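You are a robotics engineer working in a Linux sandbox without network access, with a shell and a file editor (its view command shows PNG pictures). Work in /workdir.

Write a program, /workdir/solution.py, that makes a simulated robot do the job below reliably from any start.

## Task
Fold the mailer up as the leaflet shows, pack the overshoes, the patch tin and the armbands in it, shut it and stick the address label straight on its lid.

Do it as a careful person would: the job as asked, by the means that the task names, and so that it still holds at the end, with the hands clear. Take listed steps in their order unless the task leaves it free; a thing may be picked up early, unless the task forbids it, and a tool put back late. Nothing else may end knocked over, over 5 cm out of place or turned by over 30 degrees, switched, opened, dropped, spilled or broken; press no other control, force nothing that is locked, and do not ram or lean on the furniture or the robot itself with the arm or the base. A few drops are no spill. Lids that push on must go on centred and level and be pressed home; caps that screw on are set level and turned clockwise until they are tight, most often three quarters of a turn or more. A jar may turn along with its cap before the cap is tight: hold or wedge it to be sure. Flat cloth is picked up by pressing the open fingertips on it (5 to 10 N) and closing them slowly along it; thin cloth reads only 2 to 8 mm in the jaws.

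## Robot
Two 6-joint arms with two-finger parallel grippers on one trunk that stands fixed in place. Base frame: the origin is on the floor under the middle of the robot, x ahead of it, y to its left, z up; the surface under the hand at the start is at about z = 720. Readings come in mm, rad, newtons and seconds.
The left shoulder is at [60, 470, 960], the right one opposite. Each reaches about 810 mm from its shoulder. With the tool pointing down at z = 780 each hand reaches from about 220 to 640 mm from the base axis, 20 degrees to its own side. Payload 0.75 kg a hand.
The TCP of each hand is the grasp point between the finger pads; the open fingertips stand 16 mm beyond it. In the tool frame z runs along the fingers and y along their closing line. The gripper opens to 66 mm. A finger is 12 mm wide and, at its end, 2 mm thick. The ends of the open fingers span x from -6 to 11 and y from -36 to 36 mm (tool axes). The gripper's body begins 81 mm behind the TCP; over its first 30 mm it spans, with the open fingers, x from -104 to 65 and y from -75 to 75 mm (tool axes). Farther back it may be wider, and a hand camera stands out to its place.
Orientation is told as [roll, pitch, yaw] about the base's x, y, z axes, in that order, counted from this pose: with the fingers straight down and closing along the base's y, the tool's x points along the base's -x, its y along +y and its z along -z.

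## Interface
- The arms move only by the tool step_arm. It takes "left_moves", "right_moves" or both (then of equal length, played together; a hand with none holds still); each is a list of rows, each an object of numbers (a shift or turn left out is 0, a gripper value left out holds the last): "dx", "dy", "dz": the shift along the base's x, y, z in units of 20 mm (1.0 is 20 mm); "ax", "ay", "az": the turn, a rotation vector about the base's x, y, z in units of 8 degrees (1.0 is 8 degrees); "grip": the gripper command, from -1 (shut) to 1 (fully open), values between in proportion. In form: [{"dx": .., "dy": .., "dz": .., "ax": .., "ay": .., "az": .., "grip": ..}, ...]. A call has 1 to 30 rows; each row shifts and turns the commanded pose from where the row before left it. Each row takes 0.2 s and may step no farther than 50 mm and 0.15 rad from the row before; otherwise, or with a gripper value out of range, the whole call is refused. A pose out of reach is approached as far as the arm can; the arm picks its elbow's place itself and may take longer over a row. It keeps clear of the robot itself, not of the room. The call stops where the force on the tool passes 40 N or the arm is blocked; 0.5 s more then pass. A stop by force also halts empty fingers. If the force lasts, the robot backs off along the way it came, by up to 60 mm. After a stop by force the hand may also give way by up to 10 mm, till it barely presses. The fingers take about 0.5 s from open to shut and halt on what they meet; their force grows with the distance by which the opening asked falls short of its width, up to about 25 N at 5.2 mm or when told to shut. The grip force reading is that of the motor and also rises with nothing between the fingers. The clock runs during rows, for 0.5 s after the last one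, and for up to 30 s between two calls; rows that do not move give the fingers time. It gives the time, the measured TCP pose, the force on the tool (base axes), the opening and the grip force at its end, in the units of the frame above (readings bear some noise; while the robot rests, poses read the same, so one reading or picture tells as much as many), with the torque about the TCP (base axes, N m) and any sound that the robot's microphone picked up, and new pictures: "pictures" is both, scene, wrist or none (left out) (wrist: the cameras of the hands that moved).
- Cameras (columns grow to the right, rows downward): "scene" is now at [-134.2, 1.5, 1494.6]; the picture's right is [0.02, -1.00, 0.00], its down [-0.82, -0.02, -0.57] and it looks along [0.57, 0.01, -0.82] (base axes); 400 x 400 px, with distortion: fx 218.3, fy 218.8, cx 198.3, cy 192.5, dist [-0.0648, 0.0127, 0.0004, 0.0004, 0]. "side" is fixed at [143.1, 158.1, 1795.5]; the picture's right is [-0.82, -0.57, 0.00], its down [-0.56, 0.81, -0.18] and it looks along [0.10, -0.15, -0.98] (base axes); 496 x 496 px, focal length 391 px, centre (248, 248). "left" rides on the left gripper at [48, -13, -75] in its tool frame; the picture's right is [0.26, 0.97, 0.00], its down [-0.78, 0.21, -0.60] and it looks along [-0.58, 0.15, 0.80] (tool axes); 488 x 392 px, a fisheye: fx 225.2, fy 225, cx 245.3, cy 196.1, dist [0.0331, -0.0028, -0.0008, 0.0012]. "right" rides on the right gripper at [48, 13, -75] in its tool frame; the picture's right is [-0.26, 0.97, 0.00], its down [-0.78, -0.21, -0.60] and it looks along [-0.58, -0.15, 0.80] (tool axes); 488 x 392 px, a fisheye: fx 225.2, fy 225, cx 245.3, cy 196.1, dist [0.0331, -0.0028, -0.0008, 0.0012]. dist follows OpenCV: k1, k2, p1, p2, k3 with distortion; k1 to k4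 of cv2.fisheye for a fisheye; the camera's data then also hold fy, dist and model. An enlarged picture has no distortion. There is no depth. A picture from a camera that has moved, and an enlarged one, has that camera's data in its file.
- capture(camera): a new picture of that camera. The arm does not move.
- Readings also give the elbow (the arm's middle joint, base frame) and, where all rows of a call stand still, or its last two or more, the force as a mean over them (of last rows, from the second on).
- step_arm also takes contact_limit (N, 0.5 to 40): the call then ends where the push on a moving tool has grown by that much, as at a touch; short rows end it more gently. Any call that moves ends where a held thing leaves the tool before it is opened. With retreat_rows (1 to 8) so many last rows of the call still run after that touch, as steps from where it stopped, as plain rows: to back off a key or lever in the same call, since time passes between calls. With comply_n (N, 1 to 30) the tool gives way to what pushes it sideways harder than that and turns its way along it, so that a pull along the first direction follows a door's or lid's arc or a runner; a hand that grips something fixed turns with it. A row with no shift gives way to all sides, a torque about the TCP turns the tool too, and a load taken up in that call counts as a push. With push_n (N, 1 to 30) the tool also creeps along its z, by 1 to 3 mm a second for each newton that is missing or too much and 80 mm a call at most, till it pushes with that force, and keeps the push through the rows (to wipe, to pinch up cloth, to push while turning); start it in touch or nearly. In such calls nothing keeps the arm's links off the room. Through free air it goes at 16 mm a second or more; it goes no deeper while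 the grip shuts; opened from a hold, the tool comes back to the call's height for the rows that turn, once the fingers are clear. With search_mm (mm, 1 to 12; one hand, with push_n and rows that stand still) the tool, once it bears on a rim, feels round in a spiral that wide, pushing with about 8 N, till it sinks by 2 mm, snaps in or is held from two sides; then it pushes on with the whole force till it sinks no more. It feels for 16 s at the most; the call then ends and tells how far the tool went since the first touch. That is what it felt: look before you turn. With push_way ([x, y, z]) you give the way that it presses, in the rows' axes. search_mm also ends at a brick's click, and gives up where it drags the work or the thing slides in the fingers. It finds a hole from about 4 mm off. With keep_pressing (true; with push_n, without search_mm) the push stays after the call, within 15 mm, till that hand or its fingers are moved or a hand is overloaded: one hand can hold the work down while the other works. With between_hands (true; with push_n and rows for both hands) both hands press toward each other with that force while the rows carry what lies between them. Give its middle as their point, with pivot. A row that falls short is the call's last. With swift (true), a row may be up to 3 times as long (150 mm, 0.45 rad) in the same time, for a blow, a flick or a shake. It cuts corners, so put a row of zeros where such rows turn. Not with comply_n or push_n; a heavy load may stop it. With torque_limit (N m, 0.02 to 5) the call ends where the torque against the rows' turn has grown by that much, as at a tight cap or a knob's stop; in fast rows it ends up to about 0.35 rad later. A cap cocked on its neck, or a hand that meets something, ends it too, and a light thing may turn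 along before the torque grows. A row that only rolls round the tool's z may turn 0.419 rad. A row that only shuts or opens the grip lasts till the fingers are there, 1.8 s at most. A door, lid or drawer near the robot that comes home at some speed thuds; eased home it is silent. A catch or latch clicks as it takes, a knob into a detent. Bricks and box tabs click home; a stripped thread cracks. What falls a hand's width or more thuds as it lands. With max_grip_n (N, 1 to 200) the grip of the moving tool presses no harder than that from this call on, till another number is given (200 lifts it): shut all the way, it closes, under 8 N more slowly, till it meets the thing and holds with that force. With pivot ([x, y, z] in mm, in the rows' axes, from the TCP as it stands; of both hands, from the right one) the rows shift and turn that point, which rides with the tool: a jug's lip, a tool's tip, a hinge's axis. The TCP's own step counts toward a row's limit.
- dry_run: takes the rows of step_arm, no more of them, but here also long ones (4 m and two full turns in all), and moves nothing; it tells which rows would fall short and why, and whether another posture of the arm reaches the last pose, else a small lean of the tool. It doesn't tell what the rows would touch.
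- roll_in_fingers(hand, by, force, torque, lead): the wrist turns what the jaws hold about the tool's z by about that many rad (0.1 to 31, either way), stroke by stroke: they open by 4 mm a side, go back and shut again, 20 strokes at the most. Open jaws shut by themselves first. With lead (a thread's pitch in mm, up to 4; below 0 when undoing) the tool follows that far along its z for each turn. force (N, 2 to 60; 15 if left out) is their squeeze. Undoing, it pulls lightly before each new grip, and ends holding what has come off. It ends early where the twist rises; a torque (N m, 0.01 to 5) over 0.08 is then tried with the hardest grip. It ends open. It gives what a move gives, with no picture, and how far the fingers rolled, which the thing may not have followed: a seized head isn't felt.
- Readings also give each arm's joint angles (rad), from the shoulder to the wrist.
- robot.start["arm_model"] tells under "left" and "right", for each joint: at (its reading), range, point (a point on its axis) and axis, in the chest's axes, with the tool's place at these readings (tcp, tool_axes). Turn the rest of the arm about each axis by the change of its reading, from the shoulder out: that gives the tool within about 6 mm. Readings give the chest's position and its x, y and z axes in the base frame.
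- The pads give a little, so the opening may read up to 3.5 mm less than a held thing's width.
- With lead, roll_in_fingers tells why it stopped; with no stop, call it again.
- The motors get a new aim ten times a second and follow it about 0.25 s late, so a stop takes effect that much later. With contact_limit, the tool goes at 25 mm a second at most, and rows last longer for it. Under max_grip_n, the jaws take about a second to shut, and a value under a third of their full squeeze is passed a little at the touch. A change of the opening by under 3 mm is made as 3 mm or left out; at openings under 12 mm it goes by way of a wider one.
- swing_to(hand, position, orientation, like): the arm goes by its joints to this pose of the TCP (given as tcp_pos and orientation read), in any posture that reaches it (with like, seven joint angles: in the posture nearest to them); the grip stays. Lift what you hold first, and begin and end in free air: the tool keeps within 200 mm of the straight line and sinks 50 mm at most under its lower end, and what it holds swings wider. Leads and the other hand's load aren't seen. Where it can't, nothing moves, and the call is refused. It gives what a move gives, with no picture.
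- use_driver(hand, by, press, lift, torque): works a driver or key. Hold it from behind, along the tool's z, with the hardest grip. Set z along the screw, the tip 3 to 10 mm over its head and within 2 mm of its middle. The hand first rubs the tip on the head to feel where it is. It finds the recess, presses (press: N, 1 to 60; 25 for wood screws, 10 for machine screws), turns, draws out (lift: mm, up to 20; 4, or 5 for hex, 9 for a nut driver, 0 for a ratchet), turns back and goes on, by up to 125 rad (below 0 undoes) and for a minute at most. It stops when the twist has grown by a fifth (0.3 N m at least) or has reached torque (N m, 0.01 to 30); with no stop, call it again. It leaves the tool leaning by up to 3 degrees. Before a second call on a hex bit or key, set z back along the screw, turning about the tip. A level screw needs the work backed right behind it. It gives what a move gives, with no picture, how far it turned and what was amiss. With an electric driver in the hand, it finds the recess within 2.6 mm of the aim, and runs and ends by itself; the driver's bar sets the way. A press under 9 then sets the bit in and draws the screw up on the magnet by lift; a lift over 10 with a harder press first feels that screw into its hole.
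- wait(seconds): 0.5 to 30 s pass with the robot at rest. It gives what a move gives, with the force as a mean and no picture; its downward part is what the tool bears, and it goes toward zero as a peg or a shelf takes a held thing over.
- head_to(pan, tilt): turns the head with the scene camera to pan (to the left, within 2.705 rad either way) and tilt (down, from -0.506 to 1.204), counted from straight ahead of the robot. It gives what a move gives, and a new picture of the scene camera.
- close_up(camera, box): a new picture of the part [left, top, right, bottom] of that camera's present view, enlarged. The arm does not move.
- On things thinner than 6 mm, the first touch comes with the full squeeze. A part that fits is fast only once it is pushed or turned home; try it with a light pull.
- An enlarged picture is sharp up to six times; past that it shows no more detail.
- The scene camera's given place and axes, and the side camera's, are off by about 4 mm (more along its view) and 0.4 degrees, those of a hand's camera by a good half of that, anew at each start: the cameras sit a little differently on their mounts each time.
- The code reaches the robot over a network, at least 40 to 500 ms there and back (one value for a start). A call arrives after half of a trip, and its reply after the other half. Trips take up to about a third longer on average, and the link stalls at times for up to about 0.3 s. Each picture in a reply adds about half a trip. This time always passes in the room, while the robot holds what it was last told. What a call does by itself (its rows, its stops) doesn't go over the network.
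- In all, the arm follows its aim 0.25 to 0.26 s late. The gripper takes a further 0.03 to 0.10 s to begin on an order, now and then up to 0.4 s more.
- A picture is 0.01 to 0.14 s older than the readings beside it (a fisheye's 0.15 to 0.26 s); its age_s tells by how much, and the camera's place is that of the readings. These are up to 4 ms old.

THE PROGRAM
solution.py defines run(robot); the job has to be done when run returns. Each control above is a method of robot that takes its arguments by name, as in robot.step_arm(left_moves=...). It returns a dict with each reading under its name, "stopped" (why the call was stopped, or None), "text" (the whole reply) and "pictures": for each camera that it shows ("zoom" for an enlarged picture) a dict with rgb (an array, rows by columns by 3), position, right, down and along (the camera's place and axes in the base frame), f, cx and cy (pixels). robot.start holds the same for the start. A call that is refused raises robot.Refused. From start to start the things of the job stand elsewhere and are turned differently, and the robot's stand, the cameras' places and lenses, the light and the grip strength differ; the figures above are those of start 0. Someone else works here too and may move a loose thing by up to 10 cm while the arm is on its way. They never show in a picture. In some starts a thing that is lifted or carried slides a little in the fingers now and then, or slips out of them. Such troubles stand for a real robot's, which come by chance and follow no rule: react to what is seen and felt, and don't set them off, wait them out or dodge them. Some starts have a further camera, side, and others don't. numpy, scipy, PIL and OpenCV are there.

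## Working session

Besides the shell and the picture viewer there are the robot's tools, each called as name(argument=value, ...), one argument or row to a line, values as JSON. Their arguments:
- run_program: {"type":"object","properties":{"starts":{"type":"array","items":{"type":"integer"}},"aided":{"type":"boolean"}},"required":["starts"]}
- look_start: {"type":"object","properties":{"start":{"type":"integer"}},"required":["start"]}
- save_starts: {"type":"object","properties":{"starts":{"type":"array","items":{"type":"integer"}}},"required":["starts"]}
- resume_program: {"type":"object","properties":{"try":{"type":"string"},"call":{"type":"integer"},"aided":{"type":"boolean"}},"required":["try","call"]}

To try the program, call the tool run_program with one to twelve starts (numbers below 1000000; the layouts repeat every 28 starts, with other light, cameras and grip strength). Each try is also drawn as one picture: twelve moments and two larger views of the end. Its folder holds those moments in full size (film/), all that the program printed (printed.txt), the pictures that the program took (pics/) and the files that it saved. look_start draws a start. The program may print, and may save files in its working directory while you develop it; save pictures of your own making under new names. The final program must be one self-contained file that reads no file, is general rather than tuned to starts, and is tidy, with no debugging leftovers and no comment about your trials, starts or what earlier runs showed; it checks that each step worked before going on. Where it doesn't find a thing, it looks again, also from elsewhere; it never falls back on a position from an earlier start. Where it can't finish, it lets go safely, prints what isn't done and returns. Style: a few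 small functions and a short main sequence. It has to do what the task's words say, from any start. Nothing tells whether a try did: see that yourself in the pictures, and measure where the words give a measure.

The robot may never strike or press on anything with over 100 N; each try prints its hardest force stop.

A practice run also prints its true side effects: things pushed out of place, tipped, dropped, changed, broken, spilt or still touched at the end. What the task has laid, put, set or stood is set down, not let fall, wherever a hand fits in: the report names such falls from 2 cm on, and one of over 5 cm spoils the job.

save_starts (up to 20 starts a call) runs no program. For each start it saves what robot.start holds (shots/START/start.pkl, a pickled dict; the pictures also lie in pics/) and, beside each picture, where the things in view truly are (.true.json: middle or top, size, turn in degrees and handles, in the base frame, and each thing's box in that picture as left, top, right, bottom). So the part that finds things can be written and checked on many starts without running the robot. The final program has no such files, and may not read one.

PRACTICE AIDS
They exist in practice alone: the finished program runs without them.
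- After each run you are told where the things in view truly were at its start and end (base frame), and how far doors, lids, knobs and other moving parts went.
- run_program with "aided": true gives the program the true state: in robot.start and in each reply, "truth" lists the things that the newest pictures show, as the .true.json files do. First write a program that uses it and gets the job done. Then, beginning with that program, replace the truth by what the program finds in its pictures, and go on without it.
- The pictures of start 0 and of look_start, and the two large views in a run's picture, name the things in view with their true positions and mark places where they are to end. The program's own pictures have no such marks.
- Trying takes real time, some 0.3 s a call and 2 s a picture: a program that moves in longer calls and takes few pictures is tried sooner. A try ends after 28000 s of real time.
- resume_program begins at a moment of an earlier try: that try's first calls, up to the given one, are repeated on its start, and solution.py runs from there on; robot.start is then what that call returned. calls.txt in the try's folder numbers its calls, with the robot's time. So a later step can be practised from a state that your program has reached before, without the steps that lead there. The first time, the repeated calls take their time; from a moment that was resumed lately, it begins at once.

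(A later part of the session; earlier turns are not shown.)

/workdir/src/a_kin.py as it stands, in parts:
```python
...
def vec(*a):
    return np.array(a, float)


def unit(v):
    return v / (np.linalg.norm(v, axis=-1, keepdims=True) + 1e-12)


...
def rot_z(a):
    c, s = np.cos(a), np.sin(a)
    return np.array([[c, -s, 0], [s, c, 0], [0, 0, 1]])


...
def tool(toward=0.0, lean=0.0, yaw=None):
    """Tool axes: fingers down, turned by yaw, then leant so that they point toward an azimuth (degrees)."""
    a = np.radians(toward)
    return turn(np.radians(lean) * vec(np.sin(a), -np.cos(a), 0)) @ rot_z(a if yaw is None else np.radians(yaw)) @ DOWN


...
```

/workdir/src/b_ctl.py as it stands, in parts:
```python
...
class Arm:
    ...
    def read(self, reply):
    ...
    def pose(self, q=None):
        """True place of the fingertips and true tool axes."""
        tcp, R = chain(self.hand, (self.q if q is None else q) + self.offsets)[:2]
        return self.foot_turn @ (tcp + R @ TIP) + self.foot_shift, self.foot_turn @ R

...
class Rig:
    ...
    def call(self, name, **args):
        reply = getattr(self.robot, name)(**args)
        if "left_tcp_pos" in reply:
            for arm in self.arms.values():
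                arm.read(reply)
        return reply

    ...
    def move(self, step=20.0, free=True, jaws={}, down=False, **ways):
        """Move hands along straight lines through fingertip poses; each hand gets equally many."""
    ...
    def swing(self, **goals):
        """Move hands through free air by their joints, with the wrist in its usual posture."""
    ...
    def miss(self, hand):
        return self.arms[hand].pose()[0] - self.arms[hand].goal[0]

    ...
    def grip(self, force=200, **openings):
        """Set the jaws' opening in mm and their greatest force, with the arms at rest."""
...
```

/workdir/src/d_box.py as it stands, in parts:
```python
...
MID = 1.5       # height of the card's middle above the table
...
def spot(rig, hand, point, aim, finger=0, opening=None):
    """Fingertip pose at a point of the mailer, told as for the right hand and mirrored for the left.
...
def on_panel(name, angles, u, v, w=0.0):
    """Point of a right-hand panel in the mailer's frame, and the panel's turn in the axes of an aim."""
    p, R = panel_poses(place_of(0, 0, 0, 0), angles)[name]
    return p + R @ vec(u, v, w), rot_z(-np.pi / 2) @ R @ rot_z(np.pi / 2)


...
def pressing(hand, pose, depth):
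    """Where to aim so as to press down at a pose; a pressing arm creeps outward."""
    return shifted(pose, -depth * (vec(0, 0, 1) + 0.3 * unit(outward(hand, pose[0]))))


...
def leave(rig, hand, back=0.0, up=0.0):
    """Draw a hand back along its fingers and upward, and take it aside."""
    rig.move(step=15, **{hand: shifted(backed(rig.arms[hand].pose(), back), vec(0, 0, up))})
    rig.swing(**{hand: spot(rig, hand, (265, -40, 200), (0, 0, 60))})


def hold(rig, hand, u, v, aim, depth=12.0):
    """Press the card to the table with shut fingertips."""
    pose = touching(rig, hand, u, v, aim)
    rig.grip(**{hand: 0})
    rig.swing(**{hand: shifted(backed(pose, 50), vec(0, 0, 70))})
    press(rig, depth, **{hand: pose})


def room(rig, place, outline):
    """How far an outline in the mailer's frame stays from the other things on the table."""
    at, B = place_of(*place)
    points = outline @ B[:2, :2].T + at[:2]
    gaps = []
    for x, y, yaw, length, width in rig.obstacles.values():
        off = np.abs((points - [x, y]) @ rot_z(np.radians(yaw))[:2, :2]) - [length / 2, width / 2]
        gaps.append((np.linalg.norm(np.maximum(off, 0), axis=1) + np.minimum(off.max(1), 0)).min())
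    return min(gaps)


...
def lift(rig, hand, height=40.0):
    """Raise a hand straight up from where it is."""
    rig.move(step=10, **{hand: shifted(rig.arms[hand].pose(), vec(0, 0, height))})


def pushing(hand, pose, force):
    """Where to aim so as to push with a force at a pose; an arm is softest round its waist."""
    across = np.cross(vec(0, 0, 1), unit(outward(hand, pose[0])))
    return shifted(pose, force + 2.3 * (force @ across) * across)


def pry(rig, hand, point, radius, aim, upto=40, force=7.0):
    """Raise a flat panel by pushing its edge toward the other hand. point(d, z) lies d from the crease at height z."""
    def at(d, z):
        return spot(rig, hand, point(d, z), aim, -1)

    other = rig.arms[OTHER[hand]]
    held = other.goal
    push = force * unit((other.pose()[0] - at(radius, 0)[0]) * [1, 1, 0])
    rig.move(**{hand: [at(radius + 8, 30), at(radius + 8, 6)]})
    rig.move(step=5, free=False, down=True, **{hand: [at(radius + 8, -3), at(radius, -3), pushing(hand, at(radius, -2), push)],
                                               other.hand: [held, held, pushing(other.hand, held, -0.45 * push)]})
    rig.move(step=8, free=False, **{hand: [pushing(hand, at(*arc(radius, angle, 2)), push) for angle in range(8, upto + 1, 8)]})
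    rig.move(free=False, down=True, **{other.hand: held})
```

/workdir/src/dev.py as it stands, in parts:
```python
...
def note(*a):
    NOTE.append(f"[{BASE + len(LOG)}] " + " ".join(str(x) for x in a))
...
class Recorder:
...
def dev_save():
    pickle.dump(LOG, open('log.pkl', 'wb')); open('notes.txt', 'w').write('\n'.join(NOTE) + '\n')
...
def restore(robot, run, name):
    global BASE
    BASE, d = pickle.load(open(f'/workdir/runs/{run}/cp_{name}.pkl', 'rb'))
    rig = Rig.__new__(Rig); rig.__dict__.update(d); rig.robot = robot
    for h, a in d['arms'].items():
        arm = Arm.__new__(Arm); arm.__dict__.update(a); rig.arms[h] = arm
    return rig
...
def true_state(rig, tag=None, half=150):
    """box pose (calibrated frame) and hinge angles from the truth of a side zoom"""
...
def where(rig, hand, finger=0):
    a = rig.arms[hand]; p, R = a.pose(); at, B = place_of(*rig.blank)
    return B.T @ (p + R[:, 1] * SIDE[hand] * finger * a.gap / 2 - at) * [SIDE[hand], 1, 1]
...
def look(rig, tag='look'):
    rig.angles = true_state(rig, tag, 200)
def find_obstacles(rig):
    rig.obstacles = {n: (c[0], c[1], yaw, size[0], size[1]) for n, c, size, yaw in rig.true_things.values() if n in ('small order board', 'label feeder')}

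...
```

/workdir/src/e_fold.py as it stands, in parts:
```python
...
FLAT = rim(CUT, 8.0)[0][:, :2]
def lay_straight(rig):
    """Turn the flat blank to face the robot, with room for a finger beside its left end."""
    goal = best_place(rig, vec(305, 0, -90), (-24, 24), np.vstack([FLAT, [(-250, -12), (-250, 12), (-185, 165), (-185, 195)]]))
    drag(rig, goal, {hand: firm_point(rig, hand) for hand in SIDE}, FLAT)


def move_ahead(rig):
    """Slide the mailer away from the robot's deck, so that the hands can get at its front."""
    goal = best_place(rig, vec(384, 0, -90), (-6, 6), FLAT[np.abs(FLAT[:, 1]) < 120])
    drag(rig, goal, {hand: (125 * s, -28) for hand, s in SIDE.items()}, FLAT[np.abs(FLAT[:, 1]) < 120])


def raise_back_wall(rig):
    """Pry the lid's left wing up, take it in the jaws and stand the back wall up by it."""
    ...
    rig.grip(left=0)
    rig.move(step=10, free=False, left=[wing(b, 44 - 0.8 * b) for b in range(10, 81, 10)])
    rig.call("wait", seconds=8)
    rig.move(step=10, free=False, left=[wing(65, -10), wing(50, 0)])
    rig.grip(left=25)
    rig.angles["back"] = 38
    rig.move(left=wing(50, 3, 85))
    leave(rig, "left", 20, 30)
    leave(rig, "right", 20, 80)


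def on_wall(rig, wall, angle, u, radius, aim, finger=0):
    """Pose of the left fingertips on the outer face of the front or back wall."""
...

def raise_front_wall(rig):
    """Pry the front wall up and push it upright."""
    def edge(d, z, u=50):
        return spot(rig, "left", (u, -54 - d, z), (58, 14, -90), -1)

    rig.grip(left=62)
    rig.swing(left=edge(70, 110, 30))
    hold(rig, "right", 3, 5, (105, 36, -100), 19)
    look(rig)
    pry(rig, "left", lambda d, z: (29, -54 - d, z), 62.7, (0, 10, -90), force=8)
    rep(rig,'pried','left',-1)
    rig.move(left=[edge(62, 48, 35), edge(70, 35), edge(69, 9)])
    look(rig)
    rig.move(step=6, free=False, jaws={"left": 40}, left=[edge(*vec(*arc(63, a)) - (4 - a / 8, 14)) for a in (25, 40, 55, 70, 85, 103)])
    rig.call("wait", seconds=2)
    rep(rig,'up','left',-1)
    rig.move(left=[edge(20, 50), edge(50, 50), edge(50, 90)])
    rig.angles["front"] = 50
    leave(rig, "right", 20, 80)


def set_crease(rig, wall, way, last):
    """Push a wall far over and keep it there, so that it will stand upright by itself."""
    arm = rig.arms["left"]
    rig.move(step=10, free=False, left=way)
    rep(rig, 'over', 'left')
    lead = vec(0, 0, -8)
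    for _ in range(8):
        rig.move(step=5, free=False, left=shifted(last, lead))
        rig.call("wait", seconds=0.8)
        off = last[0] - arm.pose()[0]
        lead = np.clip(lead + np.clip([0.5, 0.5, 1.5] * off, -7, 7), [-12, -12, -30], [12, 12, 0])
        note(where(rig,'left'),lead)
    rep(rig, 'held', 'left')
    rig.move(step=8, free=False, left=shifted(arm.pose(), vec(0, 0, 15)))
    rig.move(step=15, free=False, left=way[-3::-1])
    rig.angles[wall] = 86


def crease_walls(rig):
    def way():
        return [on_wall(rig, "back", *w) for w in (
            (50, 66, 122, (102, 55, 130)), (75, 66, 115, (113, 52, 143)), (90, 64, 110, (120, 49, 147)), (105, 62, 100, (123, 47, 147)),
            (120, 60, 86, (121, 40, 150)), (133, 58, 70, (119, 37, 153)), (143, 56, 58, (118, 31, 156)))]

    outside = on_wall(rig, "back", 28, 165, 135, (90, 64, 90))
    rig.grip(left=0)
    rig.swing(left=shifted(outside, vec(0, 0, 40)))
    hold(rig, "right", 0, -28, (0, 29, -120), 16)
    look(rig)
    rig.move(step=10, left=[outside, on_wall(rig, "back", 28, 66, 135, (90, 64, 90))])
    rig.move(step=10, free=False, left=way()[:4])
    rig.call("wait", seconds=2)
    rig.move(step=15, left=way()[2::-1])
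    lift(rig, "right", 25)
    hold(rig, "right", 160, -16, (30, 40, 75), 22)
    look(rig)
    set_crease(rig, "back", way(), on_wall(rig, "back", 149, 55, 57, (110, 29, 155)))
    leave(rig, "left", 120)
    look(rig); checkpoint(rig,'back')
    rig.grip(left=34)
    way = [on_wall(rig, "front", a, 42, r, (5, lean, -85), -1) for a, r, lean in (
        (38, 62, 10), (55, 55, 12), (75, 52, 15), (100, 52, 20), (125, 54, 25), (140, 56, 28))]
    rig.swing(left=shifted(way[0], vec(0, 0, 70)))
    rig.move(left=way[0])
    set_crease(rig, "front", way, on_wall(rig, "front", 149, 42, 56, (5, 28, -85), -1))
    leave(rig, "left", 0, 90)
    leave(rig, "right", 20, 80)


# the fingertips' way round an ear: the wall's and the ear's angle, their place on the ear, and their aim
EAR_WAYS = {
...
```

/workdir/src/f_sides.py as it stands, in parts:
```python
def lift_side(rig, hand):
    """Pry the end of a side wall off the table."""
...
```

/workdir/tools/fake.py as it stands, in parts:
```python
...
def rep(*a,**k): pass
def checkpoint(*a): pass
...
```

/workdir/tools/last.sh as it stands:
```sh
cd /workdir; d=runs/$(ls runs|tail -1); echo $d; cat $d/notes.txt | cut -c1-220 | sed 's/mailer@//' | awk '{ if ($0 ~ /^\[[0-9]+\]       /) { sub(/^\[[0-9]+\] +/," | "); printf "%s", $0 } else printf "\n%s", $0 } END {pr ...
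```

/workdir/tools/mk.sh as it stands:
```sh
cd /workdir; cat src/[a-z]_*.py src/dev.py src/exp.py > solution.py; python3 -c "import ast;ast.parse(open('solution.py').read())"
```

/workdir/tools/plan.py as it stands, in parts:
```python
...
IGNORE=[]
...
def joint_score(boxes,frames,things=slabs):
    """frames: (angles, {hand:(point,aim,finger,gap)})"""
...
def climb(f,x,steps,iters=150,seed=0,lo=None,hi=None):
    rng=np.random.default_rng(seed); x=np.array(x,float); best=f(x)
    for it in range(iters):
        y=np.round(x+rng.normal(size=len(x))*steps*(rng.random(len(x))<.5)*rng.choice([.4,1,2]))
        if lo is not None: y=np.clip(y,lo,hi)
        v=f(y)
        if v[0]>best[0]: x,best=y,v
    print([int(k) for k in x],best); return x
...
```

```bash
cd /workdir
cat > src/exp.py <<'EOF'
def probe(rig,force,step,aim=(0,7,-87),u=20):
    hand='left'
    def at(d, z): return spot(rig, hand, (u,-54-d,z), aim, -1)
    radius=62.7; push=force*unit((rig.arms['right'].pose()[0]-at(radius,0)[0])*[1,1,0])
    rig.move(left=[at(radius + 8, 30), at(radius + 8, 6)])
    rig.move(step=5, free=False, down=True, left=[at(radius + 8, -3), at(radius, -3), pushing(hand, at(radius, -2), push)])
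    note('PROBE',force,step,where(rig,'right'))
    for z in (2,9,16,25,35):
        rig.move(step=step,free=False,left=pushing(hand,at(np.sqrt(radius**2-z*z),z),push))
        n=len(NOTE); true_state(rig,'',170); del NOTE[n:]
        note(z,where(rig,'left',-1),rig.arms['left'].force,rig.arms['left'].gap,rig.true['front'],rig.blank,rig.arms['right'].force)
        if z>9 and rig.true['front']<3: break
    ok=rig.true['front']>15
    rig.move(left=at(radius+8,35)); look(rig); return ok
def run(robot):
    robot=Recorder(robot); rig=restore(robot,'038_start9','dragged')
    try:
        rig.grip(left=46)
        rig.swing(left=spot(rig,'left',(30,-124,110),(58,14,-90),-1))
        hold(rig, "right", -20, 6, (95, 38, -85), 19); look(rig)
        for f,st in ((3.8,3),(4.6,3),(5.5,3),(6.5,3)):
            if probe(rig,f,st): break
    except Exception: print(traceback.format_exc()[-400:])
    finally: dev_save()
EOF
sh tools/mk.sh
```

```text
(no output)
```

resume_program(
  try="038_start9",
  call=124,
  aided=true,
)

```text
start 9: the program ran to its end; ended at 295 s after 51 calls; force stops 0; side effects: mailer is still touched; picture: runs/042_start9/film.png
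truly, at the start (base frame, mm): mailer middle [333.0, 29.0, 721.0], turned -91.0 degrees; overshoes middle [394.0, 490.0, 737.0], turned 93.0 degrees; mailer inside top [337.0, 29.0, 723.0], turned -91.0 degrees; patch tin middle [415.0, 392.0, 737.0], turned 9.0 degrees; armbands middle [418.0, 314.0, 737.0], turned 14.0 degrees; address label middle [368.0, -263.0, 795.0], turned -118.0 degrees; mailer front wall middle [247.0, 30.0, 721.0], turned to 0.0 degrees (shut 90.0, open 0.0); mailer right front ear middle [247.0, -83.0, 721.0], turned to -0.0 degrees (shut 90.0, open 0.0); small order board middle [408.0, 406.0, 724.0], turned 9.0 degrees; mailer right outer wall middle [331.0, -96.0, 721.0], turned to -0.0 degrees (shut 90.0, open 0.0); mailer back wall middle [418.0, 29.0, 721.0], turned to -0.0 degrees (shut 90.0, open 0.0); mailer left front ear middle [250.0, 144.0, 721.0], turned to -0.0 degrees (shut 90.0, open 0.0); mailer left outer wall middle [334.0, 154.0, 721.0], turned to -0.0 degrees (shut 90.0, open 0.0); mailer right wall top middle [331.0, -130.0, 721.0], turned to 0.0 degrees (shut 90.0, open 0.0); mailer right back ear middle [416.0, -85.0, 721.0], turned to 0.0 degrees (shut 90.0, open 0.0); mailer left wall top middle [334.0, 189.0, 721.0], turned to 0.0 degrees (shut 90.0, open 0.0)
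truly, at the end (base frame, mm): mailer middle [405.0, 28.0, 721.0], turned -97.0 degrees; overshoes middle [394.0, 490.0, 737.0], turned 93.0 degrees; mailer inside top [409.0, 28.0, 723.0], turned -97.0 degrees; patch tin middle [415.0, 392.0, 737.0], turned 9.0 degrees; armbands middle [418.0, 314.0, 737.0], turned 14.0 degrees; address label middle [368.0, -263.0, 795.0], turned -118.0 degrees; mailer front wall middle [320.0, 39.0, 722.0], turned to 0.0 degrees (shut 90.0, open 0.0); mailer back wall middle [484.0, 18.0, 739.0], turned to 34.5 degrees (shut 90.0, open 0.0); mailer left front ear middle [336.0, 152.0, 722.0], turned to 0.1 degrees (shut 90.0, open 0.0); mailer left outer wall middle [421.0, 152.0, 722.0], turned to 0.0 degrees (shut 90.0, open 0.0); mailer right outer wall middle [389.0, -96.0, 722.0], turned to 0.8 degrees (shut 90.0, open 0.0); mailer left back ear middle [497.0, 131.0, 739.0], turned to 0.0 degrees (shut 90.0, open 0.0); mailer right front ear middle [307.0, -74.0, 722.0], turned to 0.5 degrees (shut 90.0, open 0.0); mailer right back ear middle [468.0, -95.0, 739.0], turned to 0.2 degrees (shut 90.0, open 0.0); mailer left wall top middle [425.0, 187.0, 722.0], turned to 0.0 degrees (shut 90.0, open 0.0); mailer lid middle [553.0, 9.0, 787.0], turned to -0.4 degrees (shut 90.0, open 0.0)
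truly, parts that move: mailer front wall turns from 90 (shut) to 0 (open) degrees: 0 at the start, 0 to 9.4 on the way, 0 at the end; mailer right front ear turns from 90 (shut) to 0 (open) degrees: -0 at the start, -0 to 0.5 on the way, 0.5 at the end; mailer right outer wall turns from 90 (shut) to 0 (open) degrees: -0 at the start, -0 to 0.9 on the way, 0.8 at the end; mailer back wall turns from 90 (shut) to 0 (open) degrees: -0 at the start, -0 to 34.5 on the way, 34.5 at the end; mailer left front ear turns from 90 (shut) to 0 (open) degrees: -0 at the start, -0 to 0.1 on the way, 0.1 at the end; mailer left outer wall turns from 90 (shut) to 0 (open) degrees: -0 at the start, -0 to 0.1 on the way, 0 at the end; mailer right wall top turns from 90 (shut) to 0 (open) degrees: 0 at the start, 0 to 0.9 on the way, 0.9 at the end; mailer right back ear turns from 90 (shut) to 0 (open) degrees: 0 at the start, 0 to 0.2 on the way, 0.2 at the end
```

```bash
sh /workdir/tools/last.sh
```

```text
runs/042_start9

[129]   CLEAR press:665<hold:683 {'R d405-R outer': 2, 'R d405-table': -3}
[131] look bawa=34 [386.0, 30.0, 721.0],-90.0,0
[132]   CLEAR probe:1157 {'L rail-R fish': 3}
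[133] PROBE 3.8 3 [-19.8   6.2   6.4]
[133]   CLEAR probe:1160 {'L rail-R fish': 3}
[135] 2 [  20.1 -115.6    0.2] [ -0.1 -12.7  -9.4] 46.7 0.8 [384.3  32.4 -89.9] [-0.5  0.8 16.1]
[135]   CLEAR probe:1160 {'L rail-R fish': 3, 'L fish-R rail': 6}
[137] 9 [  27.5 -108.9    5.8] [ 5.1 -9.5 -8.1] 45.8 0.9 [385.1  32.4 -90.2] [-0.7 -0.1 17.1]
[137]   CLEAR probe:1160 {'L rail-R fish': 1, 'L fish-R rail': 4, 'L rail-R stalk': 6}
[139] 16 [  24.6 -104.4   14.3] [-1.8  2.3 -8.3] 45.8 0.9 [385.1  32.4 -90.2] [-0.7  0.1 16.2]
[141] look frwa=1 bawa=34 [388.0, 30.0, 721.0],-91.0,0
[142]   CLEAR probe:1157 {'L rail-R fish': 1, 'L fish-R rail': 5}
[143] PROBE 4.6 3 [-19.5   5.2   6.6]
[143]   CLEAR probe:1160 {'L rail-R fish': 1, 'L fish-R rail': 4}
[145] 2 [  19.5 -116.1   -0.3] [-6.5 -2.1 -8.7] 46.7 1.1 [386.9  32.4 -91.1] [ 0.1  0.6 15.2]
[145]   CLEAR probe:1160 {'L rail-R fish': -1, 'L fish-R rail': 3}
[147] 9 [  22.8 -115.8    4.7] [  1.7 -16.2  -9.2] 46.7 5.1 [387.9  32.  -91.7] [ 0.2  1.2 15.1]
[147]   CLEAR probe:1160 {'L rail-R fish': -1, 'L fish-R rail': 3, 'L rail-R stalk': 6}
[149] 16 [  23.3 -115.5    9.5] [-9.1  0.8 -9.8] 47.0 9.4 [389.9  31.8 -92.3] [ 1.8  2.9 14.1]
[149]   CLEAR probe:1160 {'L rail-R fish': 3, 'L fish-R rail': 6}
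[151] 25 [ 25.  -99.   23.7] [-1.2  2.8 -8.2] 45.8 0.0 [390.9  31.4 -92.3] [ 2.1  2.  14.7]
[153] look bawa=34 Rouwa=1 [394.0, 29.0, 721.0],-93.0,0
[154]   CLEAR probe:1157 {'L rail-R fish': -4, 'L fish-R rail': 2}
[155] PROBE 5.5 3 [-18.9   2.5   6.4]
[155]   CLEAR probe:1160 {'L rail-R fish': -4, 'L fish-R rail': 1}
[157] 2 [  18.3 -116.3   -0.5] [ -2.1 -12.1  -7. ] 47.0 0.0 [394.1  31.2 -93.3] [ 1.8  0.3 13.2]
[157]   CLEAR probe:1160 {'L rail-R fish': -5, 'L fish-R rail': 0}
[159] 9 [  20.8 -116.4    3. ] [-5.4 -6.6 -9.1] 47.3 3.0 [396.9  31.  -94.6] [ 3.2  0.5 11.7]
[159]   CLEAR probe:1160 {'L rail-R fish': 0, 'L fish-R rail': 4}
[161] 16 [  21.4 -115.4    8.6] [ -8.8   0.  -10.1] 47.0 7.8 [399.7  30.8 -95.9] [ 4.5  2.6 12. ]
[161]   CLEAR probe:1160 {'L rail-R fish': 5, 'L finger-R fish': 3}
[163] 25 [ 24.7 -95.8  24. ] [-1.9  1.8 -8. ] 45.8 0.0 [400.9  30.4 -96.4] [ 3.3  0.8 13.8]
[165] look bawa=34 Rouwa=1 [404.0, 28.0, 721.0],-97.0,0
[166]   CLEAR probe:1157 {'L rail-R fish': -4, 'L fish-R rail': 6}
[167] PROBE 6.5 3 [-17.2  -4.7   6.4]
[167]   CLEAR probe:1160 {'L rail-R fish': -5, 'L fish-R rail': 6}
[169] 2 [  20.2 -115.7   -0.2] [ -1.6 -14.3  -7.9] 47.0 0.1 [401.5  30.4 -96.6] [ 3.8  1.1 13.1]
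[169]   CLEAR probe:1160 {'L rail-R fish': -3, 'L fish-R rail': 5}
[171] 9 [  22.  -115.6    5. ] [-9.9  0.9 -9.4] 47.0 4.5 [401.7  30.2 -96.7] [ 3.8  1.2 14. ]
[171]   CLEAR probe:1160 {'L rail-R fish': 1, 'L finger-R fish': 4}
[173] 16 [  26.5 -103.5   14.3] [-1.5  2.6 -6.8] 45.8 0.0 [401.9  30.2 -96.9] [ 4.3  0.1 14.4]
[175] look bawa=34 Rouwa=1 [405.0, 28.0, 721.0],-97.0,0
```

```bash
cd /workdir
python3 - <<'EOF'
p='src/d_box.py'; s=open(p).read()
s=s.replace('''def room(rig, place, outline):''','''def bear(rig, hand, force):
    """Press harder until the reading, which includes the joints' friction, has grown to a force."""
    arm = rig.arms[hand]
    for _ in range(6):
        if arm.force[2] > force - 2:
            return
        rig.move(step=3, free=False, down=True, **{hand: pressing(hand, arm.goal, min(5, 0.6 * (force - arm.force[2])))})


def room(rig, place, outline):''')
open(p,'w').write(s)
EOF
cat > src/exp.py <<'EOF'
def probe(rig,force,step,aim=(0,7,-87),u=20):
    hand='left'
    def at(d, z): return spot(rig, hand, (u,-54-d,z), aim, -1)
    radius=62.7; push=force*unit((rig.arms['right'].pose()[0]-at(radius,0)[0])*[1,1,0])
    held=rig.arms['right'].goal
    rig.move(left=[at(radius + 8, 30), at(radius + 8, 6)])
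    rig.move(step=5, free=False, down=True, left=[at(radius + 8, -3), at(radius, -3), pushing(hand, at(radius, -2), push)],right=[held,held,pushing('right',held,-0.3*push)])
    note('PROBE',force,step,where(rig,'right'),rig.arms['right'].force)
    for z in (2,9,16,25,35):
        rig.move(step=step,free=False,left=pushing(hand,at(np.sqrt(radius**2-z*z),z),push))
        n=len(NOTE); true_state(rig,'',170); del NOTE[n:]
        note(z,where(rig,'left',-1),rig.arms['left'].force,rig.arms['left'].gap,rig.true['front'],rig.blank,rig.arms['right'].force)
        if z>9 and rig.true['front']<3: break
    ok=rig.true['front']>15
    rig.move(left=at(radius+8,35),right=held,free=False); look(rig); return ok
def run(robot):
    robot=Recorder(robot); rig=restore(robot,'038_start9','dragged')
    try:
        rig.grip(left=46)
        rig.swing(left=spot(rig,'left',(30,-124,110),(58,14,-90),-1))
        hold(rig, "right", -20, 8, (95, 38, -85), 19); note(rig.arms['right'].force,where(rig,'right')); bear(rig,'right',30); note(rig.arms['right'].force,where(rig,'right'),rig.miss('right')); look(rig)
        for f,st in ((5.5,3),(6.5,3),(8,3)):
            if probe(rig,f,st): break
    except Exception: print(traceback.format_exc()[-400:])
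    finally: dev_save()
EOF
sh tools/mk.sh; sed -i 's/cat $d\/notes.txt |/cat $d\/notes.txt | grep -v "${1:-zzzz}" |/' tools/last.sh; cat tools/last.sh
```

```text
cd /workdir; d=runs/$(ls runs|tail -1); echo $d; cat $d/notes.txt | grep -v "${1:-zzzz}" | cut -c1-220 | sed 's/mailer@//' | awk '{ if ($0 ~ /^\[[0-9]+\]       /) { sub(/^\[[0-9]+\] +/," | "); printf "%s", $0 } else printf "\n%s", $0 } END {print ""}'
```

resume_program(
  try="038_start9",
  call=124,
  aided=true,
)

```text
start 9: the program ran to its end; ended at 271 s after 24 calls; force stops 1, the hardest at 40 N; side effects: mailer is still touched; picture: runs/043_start9/film.png
truly, at the start (base frame, mm): mailer middle [333.0, 29.0, 721.0], turned -91.0 degrees; overshoes middle [394.0, 490.0, 737.0], turned 93.0 degrees; mailer inside top [337.0, 29.0, 723.0], turned -91.0 degrees; patch tin middle [415.0, 392.0, 737.0], turned 9.0 degrees; armbands middle [418.0, 314.0, 737.0], turned 14.0 degrees; address label middle [368.0, -263.0, 795.0], turned -118.0 degrees; mailer front wall middle [247.0, 30.0, 721.0], turned to 0.0 degrees (shut 90.0, open 0.0); mailer right front ear middle [247.0, -83.0, 721.0], turned to -0.0 degrees (shut 90.0, open 0.0); small order board middle [408.0, 406.0, 724.0], turned 9.0 degrees; mailer right outer wall middle [331.0, -96.0, 721.0], turned to -0.0 degrees (shut 90.0, open 0.0); mailer back wall middle [418.0, 29.0, 721.0], turned to -0.0 degrees (shut 90.0, open 0.0); mailer left front ear middle [250.0, 144.0, 721.0], turned to -0.0 degrees (shut 90.0, open 0.0); mailer left outer wall middle [334.0, 154.0, 721.0], turned to -0.0 degrees (shut 90.0, open 0.0); mailer right wall top middle [331.0, -130.0, 721.0], turned to 0.0 degrees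 (shut 90.0, open 0.0); mailer right back ear middle [416.0, -85.0, 721.0], turned to 0.0 degrees (shut 90.0, open 0.0); mailer left wall top middle [334.0, 189.0, 721.0], turned to 0.0 degrees (shut 90.0, open 0.0)
truly, at the end (base frame, mm): mailer middle [392.0, 35.0, 721.0], turned -91.0 degrees; overshoes middle [394.0, 490.0, 737.0], turned 93.0 degrees; mailer inside top [396.0, 35.0, 723.0], turned -91.0 degrees; patch tin middle [415.0, 392.0, 737.0], turned 9.0 degrees; armbands middle [418.0, 314.0, 737.0], turned 14.0 degrees; address label middle [368.0, -263.0, 795.0], turned -118.0 degrees; mailer front wall middle [307.0, 36.0, 722.0], turned to 0.1 degrees (shut 90.0, open 0.0); mailer back wall middle [472.0, 34.0, 739.0], turned to 33.9 degrees (shut 90.0, open 0.0); mailer left front ear middle [309.0, 149.0, 722.0], turned to 0.1 degrees (shut 90.0, open 0.0); mailer left outer wall middle [393.0, 160.0, 722.0], turned to 0.1 degrees (shut 90.0, open 0.0); mailer right outer wall middle [391.0, -90.0, 722.0], turned to 0.1 degrees (shut 90.0, open 0.0); mailer left back ear middle [472.0, 148.0, 738.0], turned to 0.0 degrees (shut 90.0, open 0.0); mailer right back ear middle [470.0, -80.0, 738.0], turned to 0.2 degrees (shut 90.0, open 0.0); mailer right front ear middle [307.0, -78.0, 722.0], turned to 0.2 degrees (shut 90.0, open 0.0); mailer lid middle [542.0, 33.0, 785.0], turned to -0.5 degrees (shut 90.0, open 0.0); mailer left wall top middle [394.0, 195.0, 722.0], turned to 0.5 degrees (shut 90.0, open 0.0)
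truly, parts that move: mailer front wall turns from 90 (shut) to 0 (open) degrees: 0 at the start, 0 to 8.1 on the way, 0.1 at the end; mailer right front ear turns from 90 (shut) to 0 (open) degrees: -0 at the start, -0 to 0.2 on the way, 0.2 at the end; mailer right outer wall turns from 90 (shut) to 0 (open) degrees: -0 at the start, -0 to 0.2 on the way, 0.1 at the end; mailer back wall turns from 90 (shut) to 0 (open) degrees: -0 at the start, -0 to 34.1 on the way, 33.9 at the end; mailer left front ear turns from 90 (shut) to 0 (open) degrees: -0 at the start, -0 to 0.1 on the way, 0.1 at the end; mailer left outer wall turns from 90 (shut) to 0 (open) degrees: -0 at the start, -0 to 0.1 on the way, 0.1 at the end; mailer right wall top turns from 90 (shut) to 0 (open) degrees: 0 at the start, 0 to 0.9 on the way, 0.9 at the end; mailer right back ear turns from 90 (shut) to 0 (open) degrees: 0 at the start, 0 to 0.2 on the way, 0.2 at the end
on.py", line 1142, in _checked
    return _play(self, paths, jaws, down)
  File "solution.py", line 224, in play
    raise Trouble("the arm was stopped: " + str(reply["stopped"] or "out of reach"))
<run_path>.Trouble: the arm was stopped: stopped in row 2 (right hand): the force on the tool passed its limit at 40 N (the readings are from after the stop); the commanded pose is now the measured one
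```

```bash
sh /workdir/tools/last.sh CLEAR
```

```text
runs/043_start9

[130] [ 3.1  1.8 16.9] [-22.4  10.    6.4]
[136] [-3.1 -5.  29.9] [-25.2  12.3   6.4] [10.5 14.9 38.7]
[137] look bawa=34 [389.0, 33.0, 721.0],-90.0,0
[139] PROBE 5.5 3 [-20.2   8.    6.1] [ 9.8  0.9 26.9]
[141] 2 [  20.4 -115.9   -0.5] [-5.5 -9.  -7.4] 47.0 0.3 [386.9  36.  -89.7] [ 9.2  4.6 24.8]
[143] 9 [  20.  -115.6    4.9] [ -2.3 -17.8 -10. ] 47.0 4.9 [387.1  36.2 -90.1] [ 7.8  4.6 24.2]
[145] 16 [  21.5 -115.     8.5] [ -8.4  -5.2 -10.2] 47.3 8.1 [387.1  36.4 -90.1] [ 6.4  3.  24.1]
[147] 25 [ 25.6 -96.4  22.5] [-1.4  2.7 -8.3] 45.8 0.0 [387.1  36.4 -90.1] [ 6.7  1.4 24.7]
[148]   TEXT ['stops so far: 1, the hardest at 40 N', 'stopped in row 2 (right hand): the force on the tool passed its limit at 40 N (the readings are from after the stop); the commanded pose is now the measured one'] st
```

```bash
cd /workdir
cat > /tmp/p1.py <<'EOF'
exec(open('/workdir/tools/plan.py').read())
import sys
IGNORE[:]=['finger-(base|front|back|left|right)']
boxes=[(350,-40,-92),(350,90,-88)]
def arc(radius, angle, behind=0.0):
    a = np.radians(angle)
    return radius * np.cos(a) + behind * np.sin(a), MID + radius * np.sin(a) - behind * np.cos(a)
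def f(x):
    u,lr,ul,vl,ll,g,t0,l0=x
    frames=[]
    L=((ul,vl,5),(90,ll,-90),0,g)
    for a,d,z,gap,aim in ((25,68,12,46,(t0,l0,-90)),(55,39,33,34,(85,(l0+lr)/2,-90)),(88,2,33,8,(90,lr,-90))):
        frames.append(({'back':88,'front':a,'right front ear':50},{'left':L,'right':((u,-54-d,z),aim,-1,gap)}))
    frames.append(({'back':88,'front':50,'right front ear':90},{'left':L,'right':((90,-68,38),(0,0,0),0,3)}))
    s=joint_score(boxes,frames)
    return (min(s[0],14)-0.06*(u+ul)-0.03*max(0,vl+10),s)
climb(f,[30,20,25,-10,30,50,80,14],np.array([4,4,4,4,4,6,8,4]),iters=300,lo=[15,0,-10,-25,0,40,30,0],hi=[60,45,60,10,45,66,120,45],seed=int(sys.argv[1]))
EOF
python3 /tmp/p1.py 0 & python3 /tmp/p1.py 1; wait
```

```text
[15, 28, -10, 1, 34, 42, 120, 24] (np.float64(3.17), (3.8, 'L rail-lid0'))
[15, 17, -10, 1, 29, 44, 117, 32] (np.float64(2.97), (3.6, 'R d405-R front ear0'))
```

```bash
cd /workdir && cat > /tmp/p1.py <<'EOF'
exec(open('/workdir/tools/plan.py').read())
import sys
IGNORE[:]=['finger-(base|front|back|left|right)']
boxes=[(352,-40,-92),(352,90,-88)]
def f(x):
    u,lr,ul,vl,ll,g,t0,l0=x
    if vl-g/2<-44: return (-99,'')
    frames=[]
    L=((ul,vl,5),(90,ll,-90),0,g)
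    for a,d,z,gap,aim in ((25,68,12,40,(t0,l0,-90)),(55,39,33,34,((90+t0)/2,(l0+lr)/2,-90)),(88,2,33,8,(90,lr,-90))):
        frames.append(({'back':88,'front':a,'right front ear':50},{'left':L,'right':((u,-54-d,z),aim,-1,gap)}))
    frames.append(({'back':88,'front':50,'right front ear':90},{'left':L,'right':((90,-68,38),(0,0,0),0,3)}))
    s=joint_score(boxes,frames)
    return (min(s[0],12)-0.1*(u+ul)+0.05*g,s)
climb(f,[25,22,12,-26,36,34,100,20],np.array([4,4,4,2,3,4,8,4]),iters=300,lo=[18,0,-10,-35,0,0,30,0],hi=[60,45,60,-10,45,66,120,45],seed=int(sys.argv[1]))
EOF
python3 /tmp/p1.py 0 & python3 /tmp/p1.py 1; wait
```

```text
[18, 41, -10, -21, 27, 46, 104, 34] (np.float64(2.7), (1.2, 'L rail-lid0'))
[18, 34, -10, -25, 34, 33, 114, 32] (np.float64(5.750000000000001), (4.9, 'L rail-lid0'))
```

```bash
cd /workdir && python3 - <<'EOF'
import re
p='src/e_fold.py'; s=open(p).read()
a=s.index('def raise_front_wall(rig):'); b=s.index('def set_crease(')
s=s[:a]+'''def under(radius, angle, below):
    """Distance from a crease and height of a fingertip that bears a raised panel's edge."""
    return vec(*arc(radius, angle)) - (4 - angle / 8, below)


def raise_front_wall(rig):
    """Pry the right front ear up, take it in the jaws and lift the front wall by it."""
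    def at(d, z, v=-80, lean=12):
        return spot(rig, "right", (90 + d, v, z), (90, lean, 0), -1)

    rig.grip(right=66)
    rig.swing(right=at(57, 90))
    hold(rig, "left", 10, -80, (90, 25, 0))
    look(rig)
    pry(rig, "right", lambda d, z: (90 + d, -80, z), 49.3, (90, 12, 0), upto=48, force=5)
    rep(rig,'pried','right',-1)
    rig.move(right=[at(48, 48), at(58, 30), at(56, 7)])
    look(rig)
    rig.move(step=6, free=False, jaws={"right": 14},
             right=[at(*under(49, a, 8 + a / 3), -72 - a / 3, 12 - a / 7.5) for a in (25, 40, 55, 70, 87)])
    rig.grip(right=0)
    rep(rig,'pinched','right',-1)
    lift(rig, "left")
    hold(rig, "left", 0, -27, (80, 34, -90), 16)
    bear(rig, "left", 22)
    rep(rig,'held','left')
    rig.move(step=6, free=False, right=[spot(rig, "right", on_panel("front", {"front": a}, 90, -100, 20)[0] - [0, 0, 9], (0, 0, 0)) for a in range(10, 61, 10)])
    rig.call("wait", seconds=3)
    rep(rig,'lifted','right')
    rig.grip(right=40)
    lift(rig, "right", 70)
    rig.angles.update({"front": 25, "right front ear": 50})
    look(rig)


def take_front_wall(rig):
    """Push the front wall upright and hold the mailer by it."""
    def at(d, z, toward=110):
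        return spot(rig, "right", (25, -54 - d, z), (toward, 33, -90), -1)

    rig.grip(right=40)
    rig.swing(right=at(68, 80))
    rig.move(right=at(68, 12))
    rig.move(step=6, free=False, jaws={"right": 14}, right=[at(*under(63, a, 8 + a / 4), 120 - a / 3) for a in (25, 40, 55, 70, 88)])
    rep(rig,'up','right',-1)
    rig.grip(right=0)
    rig.move(step=5, free=False, down=True, right=pressing("right", rig.arms["right"].goal, 10))
    rig.angles["front"] = 90
    leave(rig, "left", 20, 80)
    rep(rig,'taken','right')


'''+s[b:]
a=s.index('    rig.grip(left=34)\n'); b=s.index('# the fingertips\' way round an ear')
s=s[:a]+'    leave(rig, "right", 20, 80)\n\n\n'+s[b:]
s=s.replace('def crease_walls(rig)','def crease_back_wall(rig)').replace("vec(384, 0, -90)","vec(356, 0, -90)").replace("    look(rig); checkpoint(rig,'back')\n","")
open(p,'w').write(s)
p='src/d_box.py'; s=open(p).read()
s=s.replace('rig.move(step=8, free=False, **{hand: [pushing(hand, at(*arc(radius, angle, 2)), push)','rig.move(step=4, free=False, **{hand: [pushing(hand, at(*arc(radius, angle, 2)), push)').replace('-0.45 * push','-0.3 * push')
open(p,'w').write(s)
EOF
cat > src/exp.py <<'EOF'
def part1(rig):
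    find_obstacles(rig); lay_straight(rig); leave(rig,'left'); hold(rig,'right',10,10,(90,10,-90),16); lift_side(rig,'left'); lift(rig,'right',60)
    raise_back_wall(rig); look(rig); checkpoint(rig,'raised'); move_ahead(rig); leave(rig,'left'); look(rig); checkpoint(rig,'dragged')
    crease_back_wall(rig); look(rig); checkpoint(rig,'back')
    raise_front_wall(rig); checkpoint(rig,'front'); take_front_wall(rig); checkpoint(rig,'taken')
def run(robot):
    robot=Recorder(robot); rig=restore(robot,'008_start9','cal')
    try:
        rig.angles={}; true_state(rig,'',500)
        part1(rig)
    except Exception: print(traceback.format_exc()[-400:])
    finally: dev_save()
EOF
time python3 tools/fake.py "part1(rig)" 0 3 9 12 19 20 | grep -v "^press"
```

```text
lift:753<crease_back_wall:916 R d405-deck 3@0x6
hold:682<crease_back_wall:917 swing R d405-deck -3@9x6
raise_front_wall:849<part1:1188 R rail-L rail -13@0x6
lift:753<raise_front_wall:853 L rail-R rail -11@0x6; L finger-R rail 6@0x6
hold:682<raise_front_wall:854 swing L finger-R rail 5@0x6
bear:692<raise_front_wall:855 L d405-L outer 0@0x6; L d405-L top 0@0x6; L d405-table -21@0x6; L d405-L inner 0@0x6; L d405-L front ear 0@0x6
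leave:674<take_front_wall:879 L d405-table -7@0x6; L d405-L inner 0@0x6; L d405-L outer 0@0x3; L rail-front 1@0x6; L d405-L front ear 0@9x6; L rail-L front ear 3@0x6
pry:773<raise_back_wall:805 L rail-R d405 5@12x2
raise_back_wall:808<part1:1186 L rail-overshoes -1@12x1
raise_back_wall:809<part1:1186 L rail-overshoes -2@12x1
time 227
real	0m10.336s
user	0m19.345s
sys	0m0.401s
```

```bash
cd /workdir && python3 - <<'EOF'
import re
p='src/e_fold.py'; s=open(p).read()
a=s.index('def raise_front_wall(rig):'); b=s.index('def set_crease(')
s=s[:a]+'''def lift_front_wall(rig):
    """Pry the left front ear up, take it in the jaws and lift the front wall by it."""
    def at(u, v, z, lean):
        return spot(rig, "left", (u, v, z), (90, lean, 0), -1)

    def ear(front, depth=13):
        p, R = on_panel("right front ear", {"front": front, "right front ear": 54}, 90 + depth, -99)
        return spot(rig, "left", p, R @ rot_z(np.radians(0.3 * front)) @ tool(90, 90, 0))

    rig.grip(left=66)
    rig.swing(left=at(147, -80, 80, 12))
    hold(rig, "right", 20, -80, (90, 25, 0))
    look(rig)
    pry(rig, "left", lambda d, z: (90 + d, -80, z), 49.3, (90, 12, 0), upto=48, force=5)
    rep(rig,'pried','left',-1)
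    rig.move(left=[at(140, -80, 48, 22), at(152, -85, 20, 40)])
    look(rig)
    rig.move(left=at(146, -90, 5, 40))
    rig.move(step=8, free=False, left=at(106, -99, 4, 38))
    lift(rig, "right")
    hold(rig, "right", -8, -5, (100, 33, -100), 16)
    bear(rig, "right", 22)
    look(rig)
    rig.move(step=5, free=False, jaws={"left": 14}, left=ear(0))
    rig.grip(left=0)
    rep(rig,'pinched','left')
    rig.move(step=6, free=False, left=[ear(a) for a in (12, 24, 36, 48)])
    rig.call("wait", seconds=4)
    rep(rig,'lifted','left')
    rig.grip(left=25)
    rig.angles.update({"front": 22, "left front ear": 25})
    rig.move(left=ear(35, 80))
    look(rig)


def raise_front_wall(rig):
    """Get a finger under the lifted front wall and push it upright."""
    def edge(d, z):
        return spot(rig, "left", (42, -54 - d, z), (75, 20, -90), -1)

    rig.grip(left=40)
    rig.swing(left=edge(68, 90))
    rig.move(left=[edge(70, 35), edge(68, 9)])
    rig.move(step=6, free=False, left=[edge(*under(63, a, 14)) for a in (25, 40, 55, 70, 85, 100)])
    rig.call("wait", seconds=4)
    rep(rig,'up','left',-1)
    rig.move(left=[edge(20, 50), edge(50, 50), edge(50, 90)])
    rig.angles["front"] = 52
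    look(rig)


def take_front_wall(rig):
    """Straddle the front wall and shut the jaws, so that they stand it upright and hold the mailer by it."""
    def at(v, z, opening):
        return spot(rig, "right", (30, v, z), (90, 14, -90), 1, opening)

    rig.grip(right=66)
    rig.swing(right=at(-40, 110, 66))
    rig.move(right=[at(-40, 60, 66), at(-42, 12, 66)])
    rig.move(step=5, free=False, down=True, right=pressing("right", at(-44, 4, 66), 6))
    rig.move(step=3, free=False, down=True, jaws={"right": 12}, right=pressing("right", at(-49, 4, 12), 6))
    rep(rig,'up','right',1)
    rig.grip(right=0)
    rig.move(step=5, free=False, down=True, right=pressing("right", at(-52.5, 4, 3), 12))
    rig.angles["front"] = 90
    rep(rig,'taken','right')


'''+s[b:]
s=s.replace('hold(rig, "right", 0, -28, (0, 29, -120), 16)','hold(rig, "right", 0, -25, (0, 15, -100), 16)')
open(p,'w').write(s)
EOF
cat > src/exp.py <<'EOF'
def part1(rig):
    find_obstacles(rig); lay_straight(rig); leave(rig,'left'); hold(rig,'right',10,10,(90,10,-90),16); lift_side(rig,'left'); lift(rig,'right',60)
    raise_back_wall(rig); look(rig); checkpoint(rig,'raised'); move_ahead(rig); leave(rig,'left'); look(rig); checkpoint(rig,'dragged')
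    lift_front_wall(rig); checkpoint(rig,'lifted'); raise_front_wall(rig); leave(rig,'right',20,80); checkpoint(rig,'front')
    crease_back_wall(rig); look(rig); checkpoint(rig,'back')
    take_front_wall(rig); checkpoint(rig,'taken')
def run(robot):
    robot=Recorder(robot); rig=restore(robot,'008_start9','cal')
    try:
        rig.angles={}; true_state(rig,'',500)
        part1(rig)
    except Exception: print(traceback.format_exc()[-400:])
    finally: dev_save()
EOF
time python3 tools/fake.py "part1(rig)" 0 3 9 12 19 20 | grep -v "^press\|^bear"; sed -n '/^def crease_back_wall/,/^# the finger/p' src/e_fold.py
```

```text
lift_front_wall:862<part1:1208 L d405-table -29@0x6; L d405-L top 0@0x6; L d405-L inner 0@0x6; L d405-L back ear 0@0x6; L d405-L outer 0@0x6
lift_front_wall:867<part1:1208 L d405-table -4@0x6; L d405-L inner 0@0x6; L d405-L back ear 1@0x6
raise_front_wall:878<part1:1208 L rail-deck -12@0x6
raise_front_wall:879<part1:1208 L rail-deck -8@0x6
leave:674<part1:1208 R d405-table -4@0x6; R d405-R outer 0@0x6; R d405-R top 3@12x6
pry:773<raise_back_wall:805 L rail-R d405 5@12x2
raise_back_wall:808<part1:1207 L rail-overshoes -1@12x1
raise_back_wall:809<part1:1207 L rail-overshoes -2@12x1
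time 248
def crease_back_wall(rig):
    def way():
        return [on_wall(rig, "back", *w) for w in (
            (50, 66, 122, (102, 55, 130)), (75, 66, 115, (113, 52, 143)), (90, 64, 110, (120, 49, 147)), (105, 62, 100, (123, 47, 147)),
            (120, 60, 86, (121, 40, 150)), (133, 58, 70, (119, 37, 153)), (143, 56, 58, (118, 31, 156)))]

    outside = on_wall(rig, "back", 28, 165, 135, (90, 64, 90))
    rig.grip(left=0)
    rig.swing(left=shifted(outside, vec(0, 0, 40)))
    hold(rig, "right", 0, -25, (0, 15, -100), 16)
    look(rig)
    rig.move(step=10, left=[outside, on_wall(rig, "back", 28, 66, 135, (90, 64, 90))])
    rig.move(step=10, free=False, left=way()[:4])
    rig.call("wait", seconds=2)
    rig.move(step=15, left=way()[2::-1])
    lift(rig, "right", 25)
    hold(rig, "right", 160, -16, (30, 40, 75), 22)
    look(rig)
    set_crease(rig, "back", way(), on_wall(rig, "back", 149, 55, 57, (110, 29, 155)))
    leave(rig, "left", 120)
    leave(rig, "right", 20, 80)


# the fingertips' way round an ear: the wall's and the ear's angle, their place on the ear, and their aim
real	0m11.530s
user	0m21.047s
sys	0m0.577s
```

```bash
cd /workdir && python3 - <<'EOF'
p='src/e_fold.py'; s=open(p).read()
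s=s.replace("rot_z(np.radians(0.3 * front))","rot_z(np.radians(-0.6 * front))").replace("(75, 20, -90), -1)","(85, 18, -90), -1)").replace("    rig.grip(left=40)\n    rig.swing(left=edge(68, 90))","    rig.grip(left=62)\n    rig.swing(left=edge(68, 90))")
s=s.replace("rig.move(step=6, free=False, left=[edge(*under(63, a, 14))","rig.move(step=6, free=False, jaws={\"left\": 40}, left=[edge(*under(63, a, 14))").replace("vec(356, 0, -90)","vec(368, 0, -90)").replace("(-6, 6), FLAT[np.abs","(0, 6), FLAT[np.abs")
s=s.replace('''    def edge(d, z):
        return spot(rig, "left", (42, -54 - d, z), (85, 18, -90), -1)
''','''    def edge(d, z, opening=None):
        return spot(rig, "left", (42, -54 - d, z), (85, 18, -90), -1, opening)
''').replace("[edge(*under(63, a, 14)) for","[edge(*under(63, a, 14), 66 - a / 4) for")
open(p,'w').write(s)
EOF
time python3 tools/fake.py "part1(rig)" 0 3 9 12 19 20 | grep -v "^press\|^bear"
```

```text
leave:674<part1:1208 R d405-table -4@0x6; R d405-R outer 0@0x6; R d405-R top 3@12x6
pry:773<raise_back_wall:805 L rail-R d405 5@12x2
raise_back_wall:808<part1:1207 L rail-overshoes -1@12x1
raise_back_wall:809<part1:1207 L rail-overshoes -2@12x1
leave:674<crease_back_wall:942 R fish-label feeder -2@19x1
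time 246
real	0m10.619s
user	0m20.099s
sys	0m0.398s
```

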